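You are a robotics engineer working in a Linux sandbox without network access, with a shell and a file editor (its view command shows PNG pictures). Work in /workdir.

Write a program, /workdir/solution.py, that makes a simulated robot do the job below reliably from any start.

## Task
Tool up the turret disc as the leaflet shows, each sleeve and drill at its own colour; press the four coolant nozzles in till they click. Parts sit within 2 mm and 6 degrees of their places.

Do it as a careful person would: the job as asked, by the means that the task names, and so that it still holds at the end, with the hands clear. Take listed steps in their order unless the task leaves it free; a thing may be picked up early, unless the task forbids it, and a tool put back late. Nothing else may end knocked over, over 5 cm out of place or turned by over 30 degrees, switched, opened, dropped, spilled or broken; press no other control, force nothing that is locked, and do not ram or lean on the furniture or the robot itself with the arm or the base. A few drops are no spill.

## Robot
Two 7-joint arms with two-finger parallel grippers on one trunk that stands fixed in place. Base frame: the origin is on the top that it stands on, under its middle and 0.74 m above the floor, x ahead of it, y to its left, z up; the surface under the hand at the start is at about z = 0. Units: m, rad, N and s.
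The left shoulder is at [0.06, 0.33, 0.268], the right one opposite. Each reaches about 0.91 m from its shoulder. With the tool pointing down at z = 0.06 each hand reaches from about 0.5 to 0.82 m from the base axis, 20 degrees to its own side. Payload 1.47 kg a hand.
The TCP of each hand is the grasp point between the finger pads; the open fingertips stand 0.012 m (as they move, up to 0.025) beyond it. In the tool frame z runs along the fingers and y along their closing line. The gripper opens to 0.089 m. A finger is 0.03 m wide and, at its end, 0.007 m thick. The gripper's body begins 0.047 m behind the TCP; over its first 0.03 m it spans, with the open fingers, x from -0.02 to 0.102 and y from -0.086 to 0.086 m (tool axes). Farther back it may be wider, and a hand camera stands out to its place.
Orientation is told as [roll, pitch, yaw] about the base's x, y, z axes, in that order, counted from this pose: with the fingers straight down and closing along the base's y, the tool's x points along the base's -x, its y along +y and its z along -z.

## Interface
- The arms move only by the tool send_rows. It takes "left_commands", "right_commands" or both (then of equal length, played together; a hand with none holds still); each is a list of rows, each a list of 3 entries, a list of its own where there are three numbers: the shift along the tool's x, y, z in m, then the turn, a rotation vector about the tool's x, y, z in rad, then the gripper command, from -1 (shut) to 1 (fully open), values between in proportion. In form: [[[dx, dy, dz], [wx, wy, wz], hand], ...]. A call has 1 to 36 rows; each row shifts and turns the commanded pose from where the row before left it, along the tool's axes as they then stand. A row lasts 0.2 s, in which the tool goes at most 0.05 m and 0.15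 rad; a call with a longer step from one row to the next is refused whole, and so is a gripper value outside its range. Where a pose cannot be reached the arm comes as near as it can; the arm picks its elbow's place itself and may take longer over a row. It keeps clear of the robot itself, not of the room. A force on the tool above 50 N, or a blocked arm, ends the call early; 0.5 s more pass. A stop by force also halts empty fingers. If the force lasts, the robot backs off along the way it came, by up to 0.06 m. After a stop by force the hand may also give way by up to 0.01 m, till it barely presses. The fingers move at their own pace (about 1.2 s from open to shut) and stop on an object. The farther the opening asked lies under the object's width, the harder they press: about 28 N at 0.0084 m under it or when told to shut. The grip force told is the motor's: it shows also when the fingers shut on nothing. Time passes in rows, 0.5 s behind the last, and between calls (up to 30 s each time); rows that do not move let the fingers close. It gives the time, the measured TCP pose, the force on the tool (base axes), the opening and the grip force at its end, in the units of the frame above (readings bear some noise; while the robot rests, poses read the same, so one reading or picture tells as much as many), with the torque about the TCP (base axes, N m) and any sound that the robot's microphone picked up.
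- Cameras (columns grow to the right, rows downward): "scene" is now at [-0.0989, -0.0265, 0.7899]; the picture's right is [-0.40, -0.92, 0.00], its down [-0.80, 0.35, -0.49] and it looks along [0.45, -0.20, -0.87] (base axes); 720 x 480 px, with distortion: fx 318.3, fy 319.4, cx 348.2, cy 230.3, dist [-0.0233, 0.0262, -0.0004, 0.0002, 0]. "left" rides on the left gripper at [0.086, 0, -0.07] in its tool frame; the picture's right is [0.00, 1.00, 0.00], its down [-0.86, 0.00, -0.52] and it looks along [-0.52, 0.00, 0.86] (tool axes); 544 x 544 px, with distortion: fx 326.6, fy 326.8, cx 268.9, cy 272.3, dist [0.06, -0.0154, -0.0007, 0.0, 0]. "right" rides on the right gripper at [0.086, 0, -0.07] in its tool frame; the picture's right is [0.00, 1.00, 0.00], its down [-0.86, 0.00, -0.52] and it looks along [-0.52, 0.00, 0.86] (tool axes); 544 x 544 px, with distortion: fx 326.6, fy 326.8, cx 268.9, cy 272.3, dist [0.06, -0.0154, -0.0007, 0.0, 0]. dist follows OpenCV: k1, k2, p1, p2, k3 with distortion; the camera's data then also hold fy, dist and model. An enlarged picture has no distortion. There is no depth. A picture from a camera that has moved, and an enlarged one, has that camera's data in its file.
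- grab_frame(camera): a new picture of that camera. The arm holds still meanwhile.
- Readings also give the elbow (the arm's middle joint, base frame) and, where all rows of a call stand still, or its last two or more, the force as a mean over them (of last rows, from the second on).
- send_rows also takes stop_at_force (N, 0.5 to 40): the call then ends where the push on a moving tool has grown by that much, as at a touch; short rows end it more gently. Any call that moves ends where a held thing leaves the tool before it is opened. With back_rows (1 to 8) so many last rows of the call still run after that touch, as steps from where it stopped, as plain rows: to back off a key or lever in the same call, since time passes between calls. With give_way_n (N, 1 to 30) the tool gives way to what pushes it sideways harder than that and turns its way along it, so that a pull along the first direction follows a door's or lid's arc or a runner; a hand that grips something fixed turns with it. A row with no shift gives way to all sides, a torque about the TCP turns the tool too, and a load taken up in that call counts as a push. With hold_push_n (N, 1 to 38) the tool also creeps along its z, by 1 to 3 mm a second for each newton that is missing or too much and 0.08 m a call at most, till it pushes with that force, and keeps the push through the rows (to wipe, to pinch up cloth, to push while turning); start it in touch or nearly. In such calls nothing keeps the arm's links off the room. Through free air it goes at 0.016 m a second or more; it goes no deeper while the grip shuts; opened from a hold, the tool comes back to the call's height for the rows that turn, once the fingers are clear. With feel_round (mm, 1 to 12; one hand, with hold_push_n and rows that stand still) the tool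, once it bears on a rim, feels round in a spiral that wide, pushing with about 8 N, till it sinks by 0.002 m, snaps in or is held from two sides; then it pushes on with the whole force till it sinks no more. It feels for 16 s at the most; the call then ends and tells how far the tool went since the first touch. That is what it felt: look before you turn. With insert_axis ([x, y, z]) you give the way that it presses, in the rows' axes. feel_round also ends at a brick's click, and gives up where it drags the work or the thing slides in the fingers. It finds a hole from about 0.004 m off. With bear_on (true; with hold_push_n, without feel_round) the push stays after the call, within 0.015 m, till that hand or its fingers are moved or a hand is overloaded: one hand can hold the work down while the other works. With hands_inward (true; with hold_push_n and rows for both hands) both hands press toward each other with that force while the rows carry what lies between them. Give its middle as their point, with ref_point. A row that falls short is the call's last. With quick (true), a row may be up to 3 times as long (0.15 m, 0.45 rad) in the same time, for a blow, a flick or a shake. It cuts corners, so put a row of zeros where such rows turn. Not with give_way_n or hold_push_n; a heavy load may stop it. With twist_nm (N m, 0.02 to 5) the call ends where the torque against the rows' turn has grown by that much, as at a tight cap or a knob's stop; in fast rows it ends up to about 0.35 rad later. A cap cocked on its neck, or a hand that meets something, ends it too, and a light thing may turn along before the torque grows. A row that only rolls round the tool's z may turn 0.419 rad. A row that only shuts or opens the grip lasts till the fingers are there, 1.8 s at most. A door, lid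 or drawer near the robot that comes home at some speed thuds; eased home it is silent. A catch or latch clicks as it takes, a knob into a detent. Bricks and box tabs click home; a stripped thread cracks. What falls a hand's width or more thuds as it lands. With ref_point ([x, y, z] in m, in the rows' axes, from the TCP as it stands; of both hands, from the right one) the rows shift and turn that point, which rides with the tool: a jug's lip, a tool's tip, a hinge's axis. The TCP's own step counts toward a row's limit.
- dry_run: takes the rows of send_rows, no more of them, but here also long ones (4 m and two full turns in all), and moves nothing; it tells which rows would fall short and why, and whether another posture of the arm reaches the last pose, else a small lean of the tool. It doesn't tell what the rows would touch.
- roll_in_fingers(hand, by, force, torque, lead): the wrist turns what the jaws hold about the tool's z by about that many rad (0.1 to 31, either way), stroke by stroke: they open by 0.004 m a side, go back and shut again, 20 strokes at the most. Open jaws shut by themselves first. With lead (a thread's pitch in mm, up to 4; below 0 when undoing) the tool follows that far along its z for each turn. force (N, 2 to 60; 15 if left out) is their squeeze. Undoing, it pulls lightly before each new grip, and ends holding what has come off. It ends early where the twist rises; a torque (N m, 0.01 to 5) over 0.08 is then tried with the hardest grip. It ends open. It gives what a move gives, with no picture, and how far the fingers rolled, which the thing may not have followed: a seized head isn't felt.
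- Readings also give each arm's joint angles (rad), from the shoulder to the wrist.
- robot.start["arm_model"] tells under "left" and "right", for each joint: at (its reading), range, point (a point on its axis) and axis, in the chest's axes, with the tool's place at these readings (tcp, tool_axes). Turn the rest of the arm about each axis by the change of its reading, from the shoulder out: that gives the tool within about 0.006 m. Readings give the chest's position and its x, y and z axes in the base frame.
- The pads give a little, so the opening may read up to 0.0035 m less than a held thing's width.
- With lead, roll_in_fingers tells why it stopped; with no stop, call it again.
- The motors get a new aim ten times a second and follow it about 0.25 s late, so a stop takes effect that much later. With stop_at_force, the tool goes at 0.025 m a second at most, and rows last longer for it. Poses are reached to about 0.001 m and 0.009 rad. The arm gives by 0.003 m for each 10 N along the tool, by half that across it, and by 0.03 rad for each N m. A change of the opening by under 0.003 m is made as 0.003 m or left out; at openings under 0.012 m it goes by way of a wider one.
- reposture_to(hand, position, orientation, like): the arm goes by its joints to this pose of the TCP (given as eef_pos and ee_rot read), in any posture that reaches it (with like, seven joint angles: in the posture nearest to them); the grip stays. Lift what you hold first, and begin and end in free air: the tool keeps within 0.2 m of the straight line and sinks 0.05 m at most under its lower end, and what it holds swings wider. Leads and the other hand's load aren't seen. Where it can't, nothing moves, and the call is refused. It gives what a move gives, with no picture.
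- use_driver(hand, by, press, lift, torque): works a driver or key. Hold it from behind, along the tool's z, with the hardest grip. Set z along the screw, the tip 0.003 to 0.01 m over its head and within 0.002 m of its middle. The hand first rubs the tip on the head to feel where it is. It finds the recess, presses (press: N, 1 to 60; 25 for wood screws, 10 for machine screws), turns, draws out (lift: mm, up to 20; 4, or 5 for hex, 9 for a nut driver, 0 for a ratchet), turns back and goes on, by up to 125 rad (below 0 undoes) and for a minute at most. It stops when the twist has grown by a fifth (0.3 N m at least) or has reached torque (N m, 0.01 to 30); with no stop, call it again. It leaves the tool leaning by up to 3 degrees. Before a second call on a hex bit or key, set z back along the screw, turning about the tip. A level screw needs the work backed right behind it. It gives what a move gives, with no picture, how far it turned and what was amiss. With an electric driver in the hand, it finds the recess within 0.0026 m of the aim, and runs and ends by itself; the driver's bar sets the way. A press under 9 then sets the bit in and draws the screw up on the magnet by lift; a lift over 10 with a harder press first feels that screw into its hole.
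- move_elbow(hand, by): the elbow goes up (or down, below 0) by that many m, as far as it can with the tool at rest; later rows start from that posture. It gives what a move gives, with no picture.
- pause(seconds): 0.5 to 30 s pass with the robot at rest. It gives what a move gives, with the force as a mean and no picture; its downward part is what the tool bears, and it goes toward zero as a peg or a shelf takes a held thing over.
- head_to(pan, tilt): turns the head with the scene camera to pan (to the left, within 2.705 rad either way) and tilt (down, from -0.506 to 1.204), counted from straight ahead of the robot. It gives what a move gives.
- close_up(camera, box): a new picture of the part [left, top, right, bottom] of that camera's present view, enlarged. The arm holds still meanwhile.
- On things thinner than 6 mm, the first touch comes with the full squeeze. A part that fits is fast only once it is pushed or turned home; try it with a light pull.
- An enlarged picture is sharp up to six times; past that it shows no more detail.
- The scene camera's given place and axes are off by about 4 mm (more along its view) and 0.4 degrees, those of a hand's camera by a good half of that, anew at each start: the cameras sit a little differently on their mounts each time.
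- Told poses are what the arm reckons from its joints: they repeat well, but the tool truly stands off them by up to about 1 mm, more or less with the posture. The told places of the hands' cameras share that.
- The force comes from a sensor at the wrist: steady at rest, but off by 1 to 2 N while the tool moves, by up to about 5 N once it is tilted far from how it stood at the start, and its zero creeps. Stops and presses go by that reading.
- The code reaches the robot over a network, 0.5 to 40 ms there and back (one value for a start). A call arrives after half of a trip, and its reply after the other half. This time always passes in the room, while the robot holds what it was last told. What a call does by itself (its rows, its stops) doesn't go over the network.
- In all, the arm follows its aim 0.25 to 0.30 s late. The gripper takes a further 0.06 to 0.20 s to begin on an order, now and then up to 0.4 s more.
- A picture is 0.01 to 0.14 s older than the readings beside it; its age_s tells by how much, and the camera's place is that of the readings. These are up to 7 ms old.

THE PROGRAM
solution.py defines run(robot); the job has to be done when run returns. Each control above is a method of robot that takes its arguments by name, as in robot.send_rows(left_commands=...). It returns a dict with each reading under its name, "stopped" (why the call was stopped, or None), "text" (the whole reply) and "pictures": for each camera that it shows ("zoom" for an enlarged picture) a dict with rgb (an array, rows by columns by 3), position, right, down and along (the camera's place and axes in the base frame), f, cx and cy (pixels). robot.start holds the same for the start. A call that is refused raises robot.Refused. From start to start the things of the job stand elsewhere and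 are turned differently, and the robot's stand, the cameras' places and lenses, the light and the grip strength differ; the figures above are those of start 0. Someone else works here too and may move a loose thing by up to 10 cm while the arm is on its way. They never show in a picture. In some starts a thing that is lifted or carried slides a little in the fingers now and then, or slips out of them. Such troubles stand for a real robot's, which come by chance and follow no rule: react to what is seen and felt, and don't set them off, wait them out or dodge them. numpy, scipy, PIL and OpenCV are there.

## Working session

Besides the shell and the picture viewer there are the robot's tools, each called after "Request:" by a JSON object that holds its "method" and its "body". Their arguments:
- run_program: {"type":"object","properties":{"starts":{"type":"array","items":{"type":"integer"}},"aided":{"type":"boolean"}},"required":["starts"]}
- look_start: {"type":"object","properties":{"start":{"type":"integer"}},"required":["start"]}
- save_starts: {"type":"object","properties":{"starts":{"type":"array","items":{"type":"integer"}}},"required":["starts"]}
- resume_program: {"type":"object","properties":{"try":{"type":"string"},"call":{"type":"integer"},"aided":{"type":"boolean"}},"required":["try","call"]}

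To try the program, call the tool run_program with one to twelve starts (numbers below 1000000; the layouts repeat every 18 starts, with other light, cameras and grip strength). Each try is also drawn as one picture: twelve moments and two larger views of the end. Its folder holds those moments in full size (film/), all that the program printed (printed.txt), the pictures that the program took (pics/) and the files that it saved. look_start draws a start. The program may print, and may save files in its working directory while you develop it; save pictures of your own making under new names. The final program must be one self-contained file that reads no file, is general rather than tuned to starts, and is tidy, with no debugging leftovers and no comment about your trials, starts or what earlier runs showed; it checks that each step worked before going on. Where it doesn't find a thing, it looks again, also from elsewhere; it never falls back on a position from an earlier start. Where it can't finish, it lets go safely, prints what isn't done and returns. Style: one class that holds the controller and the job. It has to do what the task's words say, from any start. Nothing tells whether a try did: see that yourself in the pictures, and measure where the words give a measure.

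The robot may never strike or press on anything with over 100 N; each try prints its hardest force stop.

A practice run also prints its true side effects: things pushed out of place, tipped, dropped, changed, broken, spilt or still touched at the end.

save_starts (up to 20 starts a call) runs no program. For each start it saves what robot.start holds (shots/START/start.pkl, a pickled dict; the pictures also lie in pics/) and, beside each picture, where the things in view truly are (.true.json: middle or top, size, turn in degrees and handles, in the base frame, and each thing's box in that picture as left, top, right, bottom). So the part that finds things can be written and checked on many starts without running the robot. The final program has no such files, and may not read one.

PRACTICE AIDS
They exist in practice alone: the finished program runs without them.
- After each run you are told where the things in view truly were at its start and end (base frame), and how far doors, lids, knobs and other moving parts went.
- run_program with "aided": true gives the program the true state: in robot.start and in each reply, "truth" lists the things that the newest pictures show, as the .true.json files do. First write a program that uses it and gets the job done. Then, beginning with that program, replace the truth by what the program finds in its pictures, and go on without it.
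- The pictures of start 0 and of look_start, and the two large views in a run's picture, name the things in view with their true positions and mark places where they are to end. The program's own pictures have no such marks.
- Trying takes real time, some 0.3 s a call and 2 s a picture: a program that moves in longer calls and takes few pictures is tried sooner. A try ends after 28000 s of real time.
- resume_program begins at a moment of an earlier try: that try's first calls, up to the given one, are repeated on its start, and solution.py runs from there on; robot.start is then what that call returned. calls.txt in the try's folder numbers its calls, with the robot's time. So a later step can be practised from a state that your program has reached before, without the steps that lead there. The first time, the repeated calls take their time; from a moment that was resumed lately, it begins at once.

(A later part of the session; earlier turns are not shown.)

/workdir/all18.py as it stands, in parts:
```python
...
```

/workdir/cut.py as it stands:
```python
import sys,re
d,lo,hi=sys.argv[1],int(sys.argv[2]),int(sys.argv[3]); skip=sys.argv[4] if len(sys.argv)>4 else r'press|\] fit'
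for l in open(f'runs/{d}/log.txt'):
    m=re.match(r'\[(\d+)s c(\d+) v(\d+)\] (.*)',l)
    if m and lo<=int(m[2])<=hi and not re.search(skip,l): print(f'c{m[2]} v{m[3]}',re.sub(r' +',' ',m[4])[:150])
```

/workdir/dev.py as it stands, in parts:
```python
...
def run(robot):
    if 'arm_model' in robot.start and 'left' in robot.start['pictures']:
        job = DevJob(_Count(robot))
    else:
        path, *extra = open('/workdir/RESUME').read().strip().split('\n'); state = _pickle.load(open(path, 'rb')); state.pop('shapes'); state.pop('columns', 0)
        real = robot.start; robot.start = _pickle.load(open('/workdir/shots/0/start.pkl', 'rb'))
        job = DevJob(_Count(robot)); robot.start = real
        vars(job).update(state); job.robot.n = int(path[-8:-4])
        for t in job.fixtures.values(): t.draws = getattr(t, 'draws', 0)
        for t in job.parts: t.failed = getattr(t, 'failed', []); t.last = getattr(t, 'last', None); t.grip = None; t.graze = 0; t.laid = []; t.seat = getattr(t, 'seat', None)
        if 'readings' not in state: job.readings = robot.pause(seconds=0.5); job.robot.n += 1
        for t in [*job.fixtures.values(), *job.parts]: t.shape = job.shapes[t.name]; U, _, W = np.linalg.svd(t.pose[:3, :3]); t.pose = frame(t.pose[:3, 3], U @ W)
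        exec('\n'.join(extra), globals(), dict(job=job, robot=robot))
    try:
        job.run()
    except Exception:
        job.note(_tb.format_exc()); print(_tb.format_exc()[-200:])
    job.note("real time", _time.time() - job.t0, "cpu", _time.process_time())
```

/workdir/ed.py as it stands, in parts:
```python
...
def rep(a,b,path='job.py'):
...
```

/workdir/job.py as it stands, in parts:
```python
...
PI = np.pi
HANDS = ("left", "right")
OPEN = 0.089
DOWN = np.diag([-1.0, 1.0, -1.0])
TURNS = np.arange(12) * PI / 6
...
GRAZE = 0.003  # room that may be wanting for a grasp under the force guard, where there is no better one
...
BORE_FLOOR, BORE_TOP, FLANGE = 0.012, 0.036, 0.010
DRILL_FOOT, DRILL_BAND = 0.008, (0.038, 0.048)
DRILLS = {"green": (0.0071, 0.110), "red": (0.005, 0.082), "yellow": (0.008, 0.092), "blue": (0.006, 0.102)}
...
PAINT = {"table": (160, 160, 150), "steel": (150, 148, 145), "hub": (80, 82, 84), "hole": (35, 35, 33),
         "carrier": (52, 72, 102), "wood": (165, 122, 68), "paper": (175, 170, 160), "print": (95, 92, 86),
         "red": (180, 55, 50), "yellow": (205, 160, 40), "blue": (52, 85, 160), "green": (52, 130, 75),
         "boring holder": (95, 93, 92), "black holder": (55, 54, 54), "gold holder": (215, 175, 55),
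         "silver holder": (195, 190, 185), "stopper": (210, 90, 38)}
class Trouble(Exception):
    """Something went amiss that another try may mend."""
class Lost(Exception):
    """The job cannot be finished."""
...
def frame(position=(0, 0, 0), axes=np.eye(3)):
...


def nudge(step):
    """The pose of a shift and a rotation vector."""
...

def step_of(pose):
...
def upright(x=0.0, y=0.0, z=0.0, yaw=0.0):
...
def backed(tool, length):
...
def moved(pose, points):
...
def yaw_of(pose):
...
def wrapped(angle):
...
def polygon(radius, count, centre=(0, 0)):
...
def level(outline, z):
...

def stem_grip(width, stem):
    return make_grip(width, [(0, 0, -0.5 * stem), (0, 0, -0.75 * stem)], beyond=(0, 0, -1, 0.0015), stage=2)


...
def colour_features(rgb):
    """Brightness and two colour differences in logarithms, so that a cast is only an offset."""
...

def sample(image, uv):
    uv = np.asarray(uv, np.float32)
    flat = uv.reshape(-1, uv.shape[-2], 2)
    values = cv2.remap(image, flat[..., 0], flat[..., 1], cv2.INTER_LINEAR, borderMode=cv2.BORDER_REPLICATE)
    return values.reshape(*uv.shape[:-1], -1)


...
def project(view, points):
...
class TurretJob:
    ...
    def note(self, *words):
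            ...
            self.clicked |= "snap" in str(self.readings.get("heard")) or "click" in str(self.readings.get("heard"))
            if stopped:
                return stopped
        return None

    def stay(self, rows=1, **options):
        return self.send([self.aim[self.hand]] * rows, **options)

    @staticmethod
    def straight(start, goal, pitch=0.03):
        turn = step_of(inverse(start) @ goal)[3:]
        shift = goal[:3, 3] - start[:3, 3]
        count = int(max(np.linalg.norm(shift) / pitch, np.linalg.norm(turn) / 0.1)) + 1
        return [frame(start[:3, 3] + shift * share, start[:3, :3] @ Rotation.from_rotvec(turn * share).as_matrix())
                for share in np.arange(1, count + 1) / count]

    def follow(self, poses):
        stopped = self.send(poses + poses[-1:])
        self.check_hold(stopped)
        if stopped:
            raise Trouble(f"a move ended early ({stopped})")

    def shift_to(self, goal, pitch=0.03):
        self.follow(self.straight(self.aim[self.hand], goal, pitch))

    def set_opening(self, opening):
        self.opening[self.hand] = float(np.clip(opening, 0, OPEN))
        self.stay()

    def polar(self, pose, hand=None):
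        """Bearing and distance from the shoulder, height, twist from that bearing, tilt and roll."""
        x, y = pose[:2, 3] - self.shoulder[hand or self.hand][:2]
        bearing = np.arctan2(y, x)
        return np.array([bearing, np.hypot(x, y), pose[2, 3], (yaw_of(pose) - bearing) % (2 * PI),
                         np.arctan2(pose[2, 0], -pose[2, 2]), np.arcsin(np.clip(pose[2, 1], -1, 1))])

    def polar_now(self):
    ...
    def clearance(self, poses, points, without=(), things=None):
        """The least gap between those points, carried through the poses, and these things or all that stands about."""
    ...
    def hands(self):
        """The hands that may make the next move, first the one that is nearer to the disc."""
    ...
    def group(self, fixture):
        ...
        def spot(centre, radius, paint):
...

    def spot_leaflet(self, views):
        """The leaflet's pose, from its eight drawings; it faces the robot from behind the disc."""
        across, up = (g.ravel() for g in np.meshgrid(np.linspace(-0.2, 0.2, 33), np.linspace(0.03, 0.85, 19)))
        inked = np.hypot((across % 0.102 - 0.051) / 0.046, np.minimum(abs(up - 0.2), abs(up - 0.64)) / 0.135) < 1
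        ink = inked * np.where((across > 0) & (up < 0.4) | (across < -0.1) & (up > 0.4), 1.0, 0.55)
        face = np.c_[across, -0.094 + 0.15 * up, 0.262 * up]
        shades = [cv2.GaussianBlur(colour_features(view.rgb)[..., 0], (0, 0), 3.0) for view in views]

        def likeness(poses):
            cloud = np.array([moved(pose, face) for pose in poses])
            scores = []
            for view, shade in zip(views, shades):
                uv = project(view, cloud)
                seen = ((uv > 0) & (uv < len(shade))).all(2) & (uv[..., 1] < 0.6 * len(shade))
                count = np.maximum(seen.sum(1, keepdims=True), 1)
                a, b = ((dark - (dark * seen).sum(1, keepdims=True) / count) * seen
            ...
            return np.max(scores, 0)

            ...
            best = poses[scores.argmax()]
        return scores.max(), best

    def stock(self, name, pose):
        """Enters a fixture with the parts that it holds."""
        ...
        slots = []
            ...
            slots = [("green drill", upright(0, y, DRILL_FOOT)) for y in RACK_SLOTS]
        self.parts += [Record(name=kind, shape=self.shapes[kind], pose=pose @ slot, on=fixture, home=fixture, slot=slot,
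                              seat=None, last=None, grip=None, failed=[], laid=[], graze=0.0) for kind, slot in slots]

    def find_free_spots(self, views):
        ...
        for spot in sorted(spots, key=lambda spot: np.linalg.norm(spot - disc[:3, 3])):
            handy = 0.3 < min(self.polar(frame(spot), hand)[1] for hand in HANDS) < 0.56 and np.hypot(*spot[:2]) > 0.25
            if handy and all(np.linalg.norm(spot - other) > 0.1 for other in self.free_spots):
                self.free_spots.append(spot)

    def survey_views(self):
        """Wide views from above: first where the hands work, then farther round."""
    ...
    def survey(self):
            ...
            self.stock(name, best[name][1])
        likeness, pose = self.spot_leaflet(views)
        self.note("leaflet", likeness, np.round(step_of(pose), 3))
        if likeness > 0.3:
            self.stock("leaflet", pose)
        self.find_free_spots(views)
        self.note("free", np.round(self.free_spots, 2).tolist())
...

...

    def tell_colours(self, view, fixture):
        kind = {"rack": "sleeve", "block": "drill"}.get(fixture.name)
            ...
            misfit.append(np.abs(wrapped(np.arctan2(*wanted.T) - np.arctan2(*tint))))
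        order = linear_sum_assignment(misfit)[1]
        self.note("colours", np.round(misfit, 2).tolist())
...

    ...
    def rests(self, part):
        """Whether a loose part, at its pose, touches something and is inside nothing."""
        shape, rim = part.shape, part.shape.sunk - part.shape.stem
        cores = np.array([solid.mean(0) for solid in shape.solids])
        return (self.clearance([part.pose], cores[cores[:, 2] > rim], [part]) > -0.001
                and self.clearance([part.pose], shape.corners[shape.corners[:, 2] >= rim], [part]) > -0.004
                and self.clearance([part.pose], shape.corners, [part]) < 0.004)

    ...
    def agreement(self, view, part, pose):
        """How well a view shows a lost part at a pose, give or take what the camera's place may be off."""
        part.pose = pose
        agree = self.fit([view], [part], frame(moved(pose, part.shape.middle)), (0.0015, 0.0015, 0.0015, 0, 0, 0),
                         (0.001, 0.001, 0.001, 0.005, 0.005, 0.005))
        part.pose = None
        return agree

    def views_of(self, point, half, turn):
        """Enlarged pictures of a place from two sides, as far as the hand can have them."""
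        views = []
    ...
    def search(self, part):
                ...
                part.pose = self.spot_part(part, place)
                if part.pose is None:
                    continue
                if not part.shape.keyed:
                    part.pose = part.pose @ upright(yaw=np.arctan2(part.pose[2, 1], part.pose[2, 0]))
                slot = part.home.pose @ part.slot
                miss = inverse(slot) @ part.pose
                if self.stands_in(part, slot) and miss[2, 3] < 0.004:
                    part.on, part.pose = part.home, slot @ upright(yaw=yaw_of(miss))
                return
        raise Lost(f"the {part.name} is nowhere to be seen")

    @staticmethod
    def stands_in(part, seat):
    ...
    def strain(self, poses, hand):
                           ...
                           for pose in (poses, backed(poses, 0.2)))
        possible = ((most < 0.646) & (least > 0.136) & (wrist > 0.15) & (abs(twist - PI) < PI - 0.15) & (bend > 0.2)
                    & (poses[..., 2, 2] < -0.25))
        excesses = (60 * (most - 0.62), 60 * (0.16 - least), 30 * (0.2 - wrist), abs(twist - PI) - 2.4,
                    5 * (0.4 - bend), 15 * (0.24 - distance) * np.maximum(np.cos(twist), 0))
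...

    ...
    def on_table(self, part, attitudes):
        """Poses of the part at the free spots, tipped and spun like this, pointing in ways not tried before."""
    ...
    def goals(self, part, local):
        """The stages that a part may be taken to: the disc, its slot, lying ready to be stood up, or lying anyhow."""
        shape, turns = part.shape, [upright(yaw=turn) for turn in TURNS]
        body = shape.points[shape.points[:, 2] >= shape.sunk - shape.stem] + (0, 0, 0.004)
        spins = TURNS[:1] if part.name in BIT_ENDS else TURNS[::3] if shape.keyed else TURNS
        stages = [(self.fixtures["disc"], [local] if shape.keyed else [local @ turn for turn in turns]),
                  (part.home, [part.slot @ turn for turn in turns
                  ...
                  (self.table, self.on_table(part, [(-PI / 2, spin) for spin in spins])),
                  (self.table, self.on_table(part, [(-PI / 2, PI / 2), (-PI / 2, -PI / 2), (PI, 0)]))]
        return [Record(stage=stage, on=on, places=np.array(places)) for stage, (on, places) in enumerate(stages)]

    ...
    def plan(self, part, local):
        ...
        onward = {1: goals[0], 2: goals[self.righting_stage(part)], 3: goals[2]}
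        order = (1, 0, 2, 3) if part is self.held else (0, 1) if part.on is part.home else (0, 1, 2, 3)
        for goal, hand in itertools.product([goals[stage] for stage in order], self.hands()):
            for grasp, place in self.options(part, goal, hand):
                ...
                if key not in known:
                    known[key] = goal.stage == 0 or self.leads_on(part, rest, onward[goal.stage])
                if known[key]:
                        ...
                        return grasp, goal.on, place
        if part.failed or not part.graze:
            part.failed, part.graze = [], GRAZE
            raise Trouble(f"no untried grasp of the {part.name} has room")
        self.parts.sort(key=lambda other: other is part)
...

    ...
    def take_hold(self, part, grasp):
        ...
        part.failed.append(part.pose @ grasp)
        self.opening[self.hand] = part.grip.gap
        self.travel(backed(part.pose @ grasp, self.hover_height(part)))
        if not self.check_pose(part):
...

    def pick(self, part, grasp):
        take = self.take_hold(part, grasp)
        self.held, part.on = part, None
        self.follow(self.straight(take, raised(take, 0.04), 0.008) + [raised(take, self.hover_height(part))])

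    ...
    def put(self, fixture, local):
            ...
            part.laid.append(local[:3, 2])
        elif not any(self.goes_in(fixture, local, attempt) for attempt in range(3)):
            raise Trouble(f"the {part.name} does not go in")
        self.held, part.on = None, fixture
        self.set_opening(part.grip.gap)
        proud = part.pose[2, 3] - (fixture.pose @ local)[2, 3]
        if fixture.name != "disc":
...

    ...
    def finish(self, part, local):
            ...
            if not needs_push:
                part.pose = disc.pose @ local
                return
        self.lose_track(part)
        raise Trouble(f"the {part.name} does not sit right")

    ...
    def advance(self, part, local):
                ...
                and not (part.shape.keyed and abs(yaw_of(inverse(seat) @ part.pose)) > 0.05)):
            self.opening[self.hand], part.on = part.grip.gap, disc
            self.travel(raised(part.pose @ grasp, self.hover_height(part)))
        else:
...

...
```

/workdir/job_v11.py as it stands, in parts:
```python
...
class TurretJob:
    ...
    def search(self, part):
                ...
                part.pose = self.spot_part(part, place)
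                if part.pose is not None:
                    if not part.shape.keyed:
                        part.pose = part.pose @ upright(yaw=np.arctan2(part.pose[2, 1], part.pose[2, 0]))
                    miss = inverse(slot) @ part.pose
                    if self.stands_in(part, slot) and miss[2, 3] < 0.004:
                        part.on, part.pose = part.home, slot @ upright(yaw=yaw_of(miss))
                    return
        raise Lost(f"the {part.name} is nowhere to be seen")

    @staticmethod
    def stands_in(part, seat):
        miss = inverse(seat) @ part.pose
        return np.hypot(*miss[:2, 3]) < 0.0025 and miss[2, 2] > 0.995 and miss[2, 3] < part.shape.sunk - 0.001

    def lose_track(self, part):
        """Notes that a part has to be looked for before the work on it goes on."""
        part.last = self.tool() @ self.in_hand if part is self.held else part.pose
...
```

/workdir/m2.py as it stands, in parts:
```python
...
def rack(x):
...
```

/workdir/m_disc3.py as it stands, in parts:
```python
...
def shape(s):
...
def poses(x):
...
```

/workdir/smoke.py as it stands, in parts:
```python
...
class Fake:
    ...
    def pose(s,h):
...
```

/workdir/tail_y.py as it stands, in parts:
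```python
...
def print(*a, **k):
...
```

```bash
cd /workdir && cat ed.py && cat > /tmp/e.py <<'E'
from ed import *
rep('''def sample(image, uv):''','''def hue_gap(tint, colour):
    return abs(wrapped(np.arctan2(*tint) - np.arctan2(*colour_features(PAINT[colour])[1:])))


def sample(image, uv):''')
s=open('job.py').read()
a=s.index('    def tell_colours(self'); b=s.index('        order = linear_sum_assignment(misfit)[1]')
rep(s[a:b],'''    @staticmethod
    def tint(view, part, beyond=0.0):
        """The colour of a sleeve's flange, or of a drill at its band or beyond that, against the picture's grey."""
        features = colour_features(view.rgb)
        grey = np.median(features[features[..., 0] > np.percentile(features[..., 0], 70)], axis=0)
        spots = level(polygon(0.013, 12), FLANGE)
        if part.name.endswith("drill"):
            toward = moved(inverse(part.pose), view.eye[:3, 3])[:2]
            spots = [(*toward * 0.0065 / np.linalg.norm(toward), np.mean(DRILL_BAND) + beyond + z)
                     for z in (-0.001, 0, 0.001)]
        return (np.median(sample(features, project(view, moved(part.pose, spots))), axis=0) - grey)[1:]

    def tell_colours(self, view, fixture):
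        """Names the sleeves or drills in a rack by their colours; gives whether these were plain."""
        kind = {"rack": "sleeve", "block": "drill"}.get(fixture.name)
        if not kind or fixture.inspected:
            return True
        parts = [part for part in self.group(fixture) if part.name.endswith(kind)]
        tints = [self.tint(view, part) for part in parts]
        misfit = [[hue_gap(tint, colour) for colour in DRILLS] for tint in tints]
''')
rep('''        """How well a view shows a lost part at a pose, give or take what the camera's place may be off."""
''','''        """How well a view shows a lost part at about that pose; a drill has to show its band."""
''')
rep('''                         (0.001, 0.001, 0.001, 0.005, 0.005, 0.005))
        part.pose = None
''','''                         (0.001, 0.001, 0.001, 0.005, 0.005, 0.005))
        if part.name.endswith("drill"):
            band, flutes = self.tint(view, part), self.tint(view, part, 0.013)
            agree *= hue_gap(band, part.name.split()[0]) < 0.6 and np.linalg.norm(band - flutes) > 0.25
        part.pose = None
''')
# the leaflet may have been pushed
rep('''        """Whether a loose part, at its pose, touches something and is inside nothing."""
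''','''        """Whether a loose part, at its pose, touches something and is inside nothing that it cannot have pushed."""
''')
rep('''        return (self.clearance([part.pose], cores[cores[:, 2] > rim], [part]) > -0.001
                and self.clearance([part.pose], shape.corners[shape.corners[:, 2] >= rim], [part]) > -0.004
''','''        without = [part, self.fixtures.get("leaflet")]
        return (self.clearance([part.pose], cores[cores[:, 2] > rim], without) > -0.001
                and self.clearance([part.pose], shape.corners[shape.corners[:, 2] >= rim], without) > -0.004
''')
rep('''    def spot_leaflet(self, views):
        """The leaflet's pose, from its eight drawings; it faces the robot from behind the disc."""''','''    def find_leaflet(self, views):
        """Finds the leaflet's stand by the eight drawings; it faces the robot from behind the disc."""''')
rep('''        return scores.max(), best

''','''        self.note("leaflet", scores.max(), np.round(step_of(best), 3))
        if scores.max() > 0.3:
            self.stock("leaflet", best)

''')
rep('''        likeness, pose = self.spot_leaflet(views)
        self.note("leaflet", likeness, np.round(step_of(pose), 3))
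        if likeness > 0.3:
            self.stock("leaflet", pose)
''','''        self.find_leaflet(views)
''')
rep('''                if part.pose is None:
                    continue
                if not part.shape.keyed:
                    part.pose = part.pose @ upright(yaw=np.arctan2(part.pose[2, 1], part.pose[2, 0]))
                slot = part.home.pose @ part.slot
                miss = inverse(slot) @ part.pose
                if self.stands_in(part, slot) and miss[2, 3] < 0.004:
                    part.on, part.pose = part.home, slot @ upright(yaw=yaw_of(miss))
                return
        raise Lost(f"the {part.name} is nowhere to be seen")
''','''                if part.pose is not None:
                    self.enter_found(part)
                    return
        raise Lost(f"the {part.name} is nowhere to be seen")

    def enter_found(self, part):
        """Notes whether a part that was found is back in its slot, and looks again at the leaflet if it lies there."""
        if not part.shape.keyed:
            part.pose = part.pose @ upright(yaw=np.arctan2(part.pose[2, 1], part.pose[2, 0]))
        slot, leaflet = part.home.pose @ part.slot, self.fixtures.get("leaflet")
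        miss = inverse(slot) @ part.pose
        if self.stands_in(part, slot) and miss[2, 3] < 0.004:
            part.on, part.pose = part.home, slot @ upright(yaw=yaw_of(miss))
        elif leaflet and self.clearance([part.pose], part.shape.corners, things=[leaflet]) < -0.003:
            self.find_leaflet(list(itertools.islice(self.survey_views(), 4)))
''')
# keep away from the other arm
rep('''        possible = ((most < 0.646) & (least > 0.136) & (wrist > 0.15) & (abs(twist - PI) < PI - 0.15) & (bend > 0.2)
                    & (poses[..., 2, 2] < -0.25))
''','''        apart = np.linalg.norm(backed(poses, 0.2)[..., :2, 3] - self.shoulder[OTHER_HAND[hand]][:2], axis=-1)
        possible = ((most < 0.646) & (least > 0.136) & (wrist > 0.15) & (abs(twist - PI) < PI - 0.15) & (bend > 0.2)
                    & (poses[..., 2, 2] < -0.25) & (apart > 0.22))
''')
rep('''HANDS = ("left", "right")
''','''HANDS = ("left", "right")
OTHER_HAND = dict(zip(HANDS, HANDS[::-1]))
''')
# a hold that did not get the part in is not tried again at once
rep('''        self.parts += [Record(name=kind, shape=self.shapes[kind], pose=pose @ slot, on=fixture, home=fixture, slot=slot,
                              seat=None, last=None, grip=None, failed=[], laid=[], graze=0.0) for kind, slot in slots]
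''','''        self.parts += [make_part(kind, self.shapes[kind], fixture, slot) for kind, slot in slots]
''')
rep('''def stem_grip(width, stem):''','''def make_part(name, shape, home, slot):
    """A part in a slot of its rack.

    on: the fixture that it is known to sit in; seat: its place on the disc; last: its pose when it was
    lost from sight.  What was tried with it: failed grasps, fixtures that refused it as it is held, the
    directions that it was laid down in, and by how much a grasp may graze things.
    """
    return Record(name=name, shape=shape, pose=home.pose @ slot, on=home, home=home, slot=slot, seat=None, last=None,
                  grip=None, failed=[], refused=[], laid=[], graze=0.0)


def stem_grip(width, stem):''')
rep('''        """The stages that a part may be taken to: the disc, its slot, lying ready to be stood up, or lying anyhow."""
''','''        """The stages that a part may be taken to.

        These are the disc, its slot, lying ready to be stood up, lying otherwise, and last the table as it hangs.
        """
''')
rep('''        stages = [(self.fixtures["disc"], [local] if shape.keyed''','''        hanging = [(-np.arccos(np.clip(part.pose[2, 2], -1, 1)), -np.arctan2(part.pose[2, 1], part.pose[2, 0]))]
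        stages = [(self.fixtures["disc"], [local] if shape.keyed''')
rep('''(-PI / 2, -PI / 2), (PI, 0)]))]
''','''(-PI / 2, -PI / 2), (PI, 0)])),
                  (self.table, self.on_table(part, hanging if part.graze else []))]
''')
rep('''        order = (1, 0, 2, 3) if part is self.held else (0, 1) if part.on is part.home else (0, 1, 2, 3)
''','''        order = (0, 1) if part.on is part.home else (0, 1, 2, 3)
        if part is self.held:
            order = [stage for stage in (1, 0, 2, 3, 4) if goals[stage].on.name not in part.refused]
''')
rep('known[key] = goal.stage == 0 or self.leads_on','known[key] = goal.stage not in onward or self.leads_on')
rep('''        if part.failed or not part.graze:
            part.failed, part.graze = [], GRAZE
''','''        if part.failed or part.refused or not part.graze:
            part.failed, part.refused, part.graze = [], [], GRAZE
''')
rep('''        self.held, part.on = part, None
        self.follow(''','''        self.held, part.on, part.refused = part, None, []
        self.follow(''')
rep('''for attempt in range(3)):
            raise Trouble(f"the {part.name} does not go in")
        self.held, part.on = None, fixture
''','''for attempt in range(3)):
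            part.refused.append(fixture.name)
            raise Trouble(f"the {part.name} does not go in")
        self.held = None
''')
rep('''                part.pose = disc.pose @ local
                return
''','''                part.pose, part.on = disc.pose @ local, disc
                return
''')
rep('''            self.opening[self.hand], part.on = part.grip.gap, disc
''','''            self.opening[self.hand] = part.grip.gap
''')
rep("t.laid = [];","t.laid = []; t.refused = [];",'dev.py')
rep("laid=[]","laid=[],refused=[]",'t_plan.py')
rep("self.held, part.on = part, None","self.held, part.on, part.refused = part, None, []",'tail_y.py')
E
PYTHONPATH=. python3 /tmp/e.py && awk 'length>120' job.py | cut -c1-60 && python3 - <<'E'
from job import *
P=nudge([0,0,0,0.4,-0.9,2.0]); tip,spin=-np.arccos(P[2,2]),-np.arctan2(P[2,1],P[2,0])
print(P[2,:3],(nudge([0,0,0,0,tip,0])@upright(yaw=spin))[2,:3])
E
cat smoke.py; python3 all18.py 0.002 1
```

```text
"""helper: rep(old,new) edits job.py with exact unique match; fn(name,text) replaces a whole method"""
import re
def rep(a,b,path='job.py'):
    s=open(path).read(); assert s.count(a)==1,(s.count(a),a); open(path,'w').write(s.replace(a,b))
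def fn(name,text,path='job.py'):
    s=open(path).read()
    m=re.search(r'^(    @staticmethod\n)?(?(1)    |(    )?)def '+name+r'\(',s,re.M); assert m,name
    ind=4 if m.group(0).startswith(' ') else 0
    body=s.index('\n',s.index('def '+name+'(',m.start()))
    e=re.search(r'\n\n+(?= {0,%d}\S)'%ind,s[body:]); end=body+e.start() if e else len(s)-1
    open(path,'w').write(s[:m.start()]+text.strip('\n')+s[end:])
        self.note("spotted", part.name, np.round(point, 3), 
                        self.note("=====", part.name, hand, 
[ 0.57875426 -0.44191032  0.6853895 ] [ 0.57875426 -0.44191032  0.6853895 ]
"""offline: plays the job against a kinematic stand-in with perfect vision, to catch plain errors in the code"""
import sys, pickle, glob, numpy as np
import job
from job import *
class Fake:
    class Refused(Exception): pass
    def __init__(s):
        s.start=pickle.load(open('shots/0/start.pkl','rb')); s.r=dict(s.start); s.n=0
    def pose(s,h):
        return frame(s.r[h+'_eef_pos'],Rotation.from_euler('xyz',s.r[h+'_ee_rot']).as_matrix()@DOWN)
    def send_rows(s,**k):
        s.n+=1
        for h in HANDS:
            rows=k.get(h+'_commands')
            if not rows: continue
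            assert 1<=len(rows)<=36
            p=s.pose(h)
            for d,w,g in rows:
                assert np.linalg.norm(d)<=0.05 and np.linalg.norm(w)<=0.15 and -1<=g<=1,(d,w,g)
                p=p@nudge([*d,*w])
            s.r[h+'_eef_pos']=p[:3,3].tolist(); s.r[h+'_ee_rot']=Rotation.from_matrix(p[:3,:3]@DOWN).as_euler('xyz').tolist()
            w=(g+1)/2*OPEN; s.r[h+'_gripper_width']=max(w,s.job.floor())
            t=s.job.polar(p,h)[3]; j=list(s.r[h+'_joint angles']); j[6]=PI-t if h=='right' else t-PI; s.r[h+'_joint angles']=j
        s.r.update(stopped=None,text='',heard='snap'); return dict(s.r)
    def dry_run(s,**k): return dict(text='')
    def move_elbow(s,**k): return dict(s.r)
    def reposture_to(s,**k): return dict(s.r)
    def close_up(s,camera,box):
        return dict(pictures=dict(zoom=dict(f=326*544/(box[2]-box[0]),cx=(270-box[0])*544/(box[2]-box[0]),cy=(272-box[1])*544/(box[2]-box[0]),rgb=s.start['pictures']['right']['rgb'])))
class S(TurretJob):
    part=None
    def floor(s): return s.part.grip.width if s.part else 0
    def take_hold(s,part,*a): s.part=part; return super().take_hold(part,*a)
    def push_home(s,*a): s.part=None; super().push_home(*a); return 0.0
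    def fit(s,*a): return 0.9
    def tell_colours(s,*a): return True
    def survey(s): pass
    def search(s,part): part.pose=part.home.pose@part.slot@upright(yaw=yaw_of(inverse(part.home.pose@part.slot)@part.last)); part.on=part.home
    def note(s,*w):
        if w[0] in ('=====','TROUBLE','draw aside','drawn') or V: print(*w)
V=False
def make(path):
    f=Fake(); j=S(f); f.job=j
    st=pickle.load(open(path,'rb')); st.pop('shapes')
    for k in ('fixtures','parts','todo','hand','mount','shoulder','calibrated','aim','opening','free_spots'): setattr(j,k,st.get(k,[]))
    for p in j.parts: p.failed=[]; p.graze=0; p.laid=[]; p.last=p.grip=None
    for p in j.fixtures.values(): p.draws=0
    f.r.update(st['readings']); j.readings=dict(f.r)
    for t in [*j.fixtures.values(),*j.parts]: t.shape=j.shapes[t.name]
    return j
if __name__=='__main__':
    np.set_printoptions(suppress=True,linewidth=200)
    d=glob.glob(f'runs/{sys.argv[1]}')[0]; fs=sorted(glob.glob(d+'/states/*.pkl'))
    j=make(fs[0]); last=pickle.load(open(fs[-1],'rb'))
    for p,q in zip(j.parts,last['parts']): p.name=q.name; p.shape=j.shapes[p.name]
    j.run(); print('calls',j.robot.n)
1
     draw aside boring holder orange carrier -0.0020721841380013095 [ 0.008 -0.006] 0.007836371458740443
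     ===== red drill right to disc [ 1.48  0.52  0.08  0.84 -0.4   0.  ] [ 0.38  0.29  0.16  1.2  -0.4   0.  ] 0 0.01 0.0
     ===== yellow drill right to disc [ 1.55  0.48  0.09  0.77 -0.4   0.  ] [ 0.84  0.27  0.17  0.74 -0.4   0.  ] 0 0.016 0.0
     ===== blue drill right to disc [ 1.68  0.45  0.1   1.16  0.4  -0.  ] [ 0.54  0.43  0.18  1.03  0.4  -0.  ] 0 0.012 0.0
     ===== green drill left to disc [-0.87  0.13  0.11  3.19 -0.2  -0.  ] [-0.92  0.46  0.19  3.02 -0.2  -0.  ] 0 0.0142 0.0
```

```bash
cd /workdir && grep "\] free" runs/039_start32/log.txt | cut -c1-300; python3 cut.py 039_start32 1070 1086; awk '$1>=1083 && $1<=1114' runs/039_start32/replies.txt | cut -c1-330 | awk 'NR<=7'
```

```text
[28s c15 v5] free [[0.51, -0.54, 0.0], [0.35, 0.26, 0.0], [0.43, -0.7, 0.0], [0.27, -0.7, 0.0], [0.47, 0.26, 0.0], [0.59, 0.22, 0.0], [0.15, -0.7, 0.0]]
c1071 v279 confirmed 0.39 0.87 [ 0.51 -0.545 0.025 2.226 2.214 0.024] -1.0
c1072 v279 ===== black holder right to table [-0.42 0.49 0.06 1.99 1.25 -0.01] [ 1.18 0.63 0.03 5.1 -0.31 -0. ] 2 0.02 0.0581
c1078 v280 down None [-0.2 -0.8 1.3] [ 0.25 0.39 0.33 1.37 -1.33 -5.62]
c1079 v280 shut 0.0199 [ 0.2 -0.4 1.8] [ 0.31 0.29 0.2 1.57 -0.34 -4.36]
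c1084 v280 lower stopped in row 17 (r [-0.1 -0.8 -2.4] [-0.47 -0.4 -0.99 1.09 -2.52 0.88]
1083 send_rows right {'right_commands': 15} 2921.9 [0.3009, 0.2557, 0.0986] [-0.004, -0.311, 0.005] F [-0.1, -0.7, -3.7] w 0.0199 28.0 j [0.791, 0.733, 0.635, 1.546, -0.843, 1.051, -1.403] None []
1084 send_rows right {'right_commands': 17, 'stop_at_force': 3} 2925.8 [0.3001, 0.2548, 0.0346] [-0.004, -0.318, 0.005] F [-0.1, -0.8, -2.4] w 0.0199 28.0 j [0.827, 0.829, 0.571, 1.564, -0.923, 0.951, -1.325] stopped in row 17 (right hand): the force on the tool changed by as much as was asked; the commanded pose now lies on the
1085 send_rows right {'right_commands': 1} 2927.0 [0.3001, 0.2553, 0.0343] [-0.004, -0.318, 0.005] F [-0.2, -0.8, 1.3] w 0.0324 0.0 j [0.829, 0.831, 0.571, 1.56, -0.923, 0.953, -1.325] None []
1086 send_rows right {'right_commands': 5} 2928.6 [0.2801, 0.2557, 0.0959] [-0.004, -0.318, 0.005] F [-0.1, -0.9, 1.3] w 0.0324 0.1 j [0.82, 0.716, 0.63, 1.58, -0.845, 1.045, -1.36] None []
1087 dry_run right {'right_commands': 35} None None None F None w None None j None None ['right hand would fall short: row 3, 4, 5, 6, 7, 8, 9, 10, 11, 12, 13, 14, 15, 16, 17, 18, 19, 20, 21, 22 (row 3: the arm would meet the other arm; short by 0.029 m and 0.0 rad; another posture of the arm reaches the last pose)']
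1088 dry_run right {'right_commands': 35} None None None F None w None None j None None ['right hand would fall short: row 3, 4, 5, 6, 7, 8, 9, 10, 11, 12, 13, 14, 15, 16, 17, 18, 19, 20, 21, 22, 23, 24, 25, 26, 27, 28, 29, 30, 31, 32, 33 (row 3: the arm would meet the other arm; short by 0.027 m and 0.052 rad; another posture o
1089 dry_run right {'right_commands': 35} None None None F None w None None j None None ['right hand would fall short: row 2, 3, 4, 5, 6, 7, 8, 9, 10, 11, 12, 13, 14, 15, 16, 17, 18, 19, 20, 21, 22, 23, 24, 25, 26, 27, 28, 29, 30, 31, 32, 33 (row 2: the arm would meet the other arm; short by 0.01 m and 0.0 rad; another posture o
```

```bash
cd /workdir && cat > /tmp/e.py <<'E'
from ed import *
rep('''        apart = np.linalg.norm(backed(poses, 0.2)[..., :2, 3] - self.shoulder[OTHER_HAND[hand]][:2], axis=-1)
''','')
rep(" & (apart > 0.22))",")")
rep('''OTHER_HAND = dict(zip(HANDS, HANDS[::-1]))
''','')
rep('''            handy = 0.3 < min(self.polar(frame(spot), hand)[1] for hand in HANDS) < 0.56 and np.hypot(*spot[:2]) > 0.25
''','''            first, second = (self.polar(frame(spot), hand)[1] for hand in self.hands())
            handy = first > 0.3 and second > 0.36 and min(first, second) < 0.56 and np.hypot(*spot[:2]) > 0.25
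''')
E
PYTHONPATH=. python3 /tmp/e.py && python3 all18.py 0.002 1 3 && python3 t_find.py runs/039_start31/search_418.pkl runs/039_start36/search_281.pkl runs/039_start38/search_{193,352,445,476}.pkl runs/039_start33/search_{298,184}.pkl runs/039_start35/search_484.pkl runs/039_start36/search_413.pkl
```

```text
1
     draw aside boring holder orange carrier -0.0020721841380013095 [ 0.008 -0.006] 0.007836371458740443
3
     draw aside boring holder gold carrier 4.106317392561093e-05 [0.001 0.01 ] 0.009570790476315004
039_start31/418 boring holder spot 0.16/0.74 [ 0.539 -0.042  0.02 ] old None diff None t 57
039_start36/281 boring holder spot 0.28/0.74 [ 0.526 -0.057  0.023] old None diff None t 62
039_start38/193 red drill spot 0.03/0.38 [ 0.389 -0.253  0.147] old [ 0.376 -0.219  0.076] diff None t 24
039_start38/352 red drill spot 0.00/0.35 [ 0.372 -0.199  0.077] old [ 0.378 -0.22   0.079] diff None t 31
039_start38/445 red drill spot 0.04/0.39 [ 0.473 -0.113  0.066] old [ 0.459 -0.146  0.006] diff None t 28
039_start38/476 red drill spot 0.26/0.60 conf 0.41/0.78 [ 0.204 -0.74   0.004] old [ 0.204 -0.739  0.005] diff (np.float64(0.0), np.float64(1.0)) t 35
039_start33/298 green drill spot 0.03/0.38 [0.34  0.209 0.031] old [ 0.331  0.226 -0.002] diff None t 24
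039_start33/184 blue drill spot 0.58/0.96 conf 0.44/0.92 [ 0.49  -0.191  0.005] old [ 0.49  -0.191  0.005] diff (np.float64(0.0), np.float64(1.0)) t 39
039_start35/484 green drill spot 0.07/0.48 [0.348 0.112 0.022] old [0.348 0.112 0.026] diff None t 31
039_start36/413 red drill spot 0.31/0.67 conf 0.54/0.91 [0.275 0.094 0.035] old [0.273 0.095 0.039] diff (np.float64(0.0), np.float64(1.0)) t 34
```

```bash
cd /workdir && cat > /tmp/e.py <<'E'
from ed import *
rep('''            agree *= hue_gap(band, part.name.split()[0]) < 0.6 and np.linalg.norm(band - flutes) > 0.25
''','''            if hue_gap(band, part.name.split()[0]) > 0.6 or np.linalg.norm(band - flutes) < 0.25:
                agree *= 0.65
''')
E
PYTHONPATH=. python3 /tmp/e.py; python3 t_find.py runs/039_start38/search_{193,352,445}.pkl & python3 t_find.py runs/039_start33/search_298.pkl runs/039_start35/search_484.pkl runs/039_start38/search_450.pkl; wait; python3 - <<'E'
import cv2,numpy as np
a=cv2.imread('runs/039_start38/search_450.jpg'); b=cv2.imread('runs/039_start35/search_484.jpg')
cv2.imwrite('v/a.png',cv2.resize(np.vstack([a,b]),None,fx=0.7,fy=0.7,interpolation=cv2.INTER_AREA))
E
```

```text
039_start33/298 green drill spot 0.07/0.50 [ 0.341  0.231 -0.001] old [ 0.331  0.226 -0.002] diff None t 27
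039_start38/193 red drill spot 0.06/0.41 [ 0.377 -0.219  0.076] old [ 0.376 -0.219  0.076] diff None t 27
039_start38/352 red drill spot 0.03/0.38 [ 0.377 -0.221  0.076] old [ 0.378 -0.22   0.079] diff None t 34
039_start35/484 green drill spot 0.24/0.77 conf 0.35/0.95 [0.349 0.112 0.022] old [0.348 0.112 0.026] diff (np.float64(0.2), np.float64(1.0)) t 37
039_start38/445 red drill spot 0.18/0.55 conf 0.10/0.46 [ 0.459 -0.146  0.005] old [ 0.459 -0.146  0.006] diff None t 32
039_start38/450 red drill spot 0.09/0.45 conf 0.10/0.46 [ 0.459 -0.146  0.003] old [ 0.458 -0.145  0.004] diff None t 32
```

View /workdir/v/a.png

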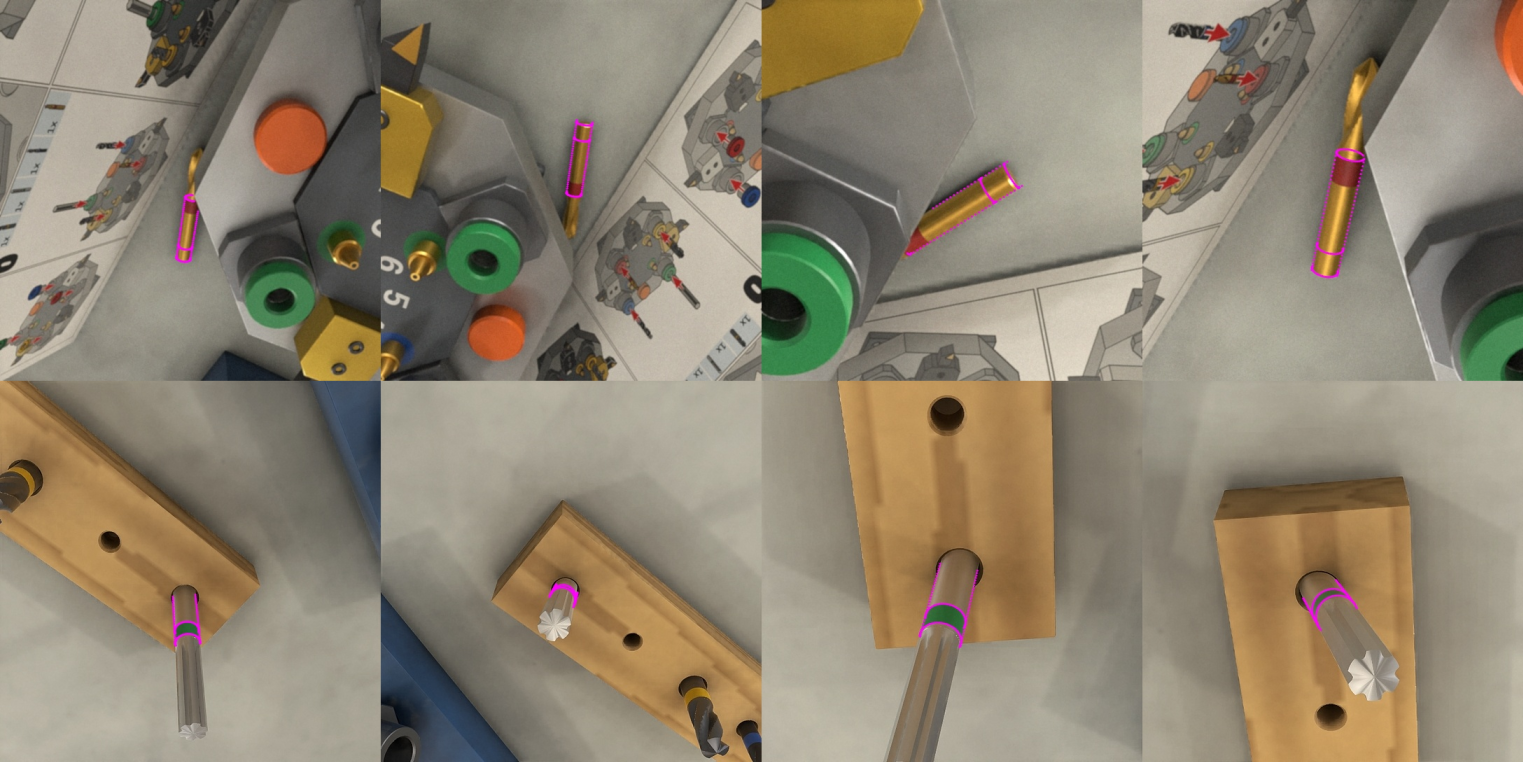

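```bash
cd /workdir; cp job.py job_v13.py; ./build && tail -3 solution.py
```

```text
    except Exception:
        job.note(_tb.format_exc()); print(_tb.format_exc()[-200:])
    job.note("real time", _time.time() - job.t0, "cpu", _time.process_time())
```

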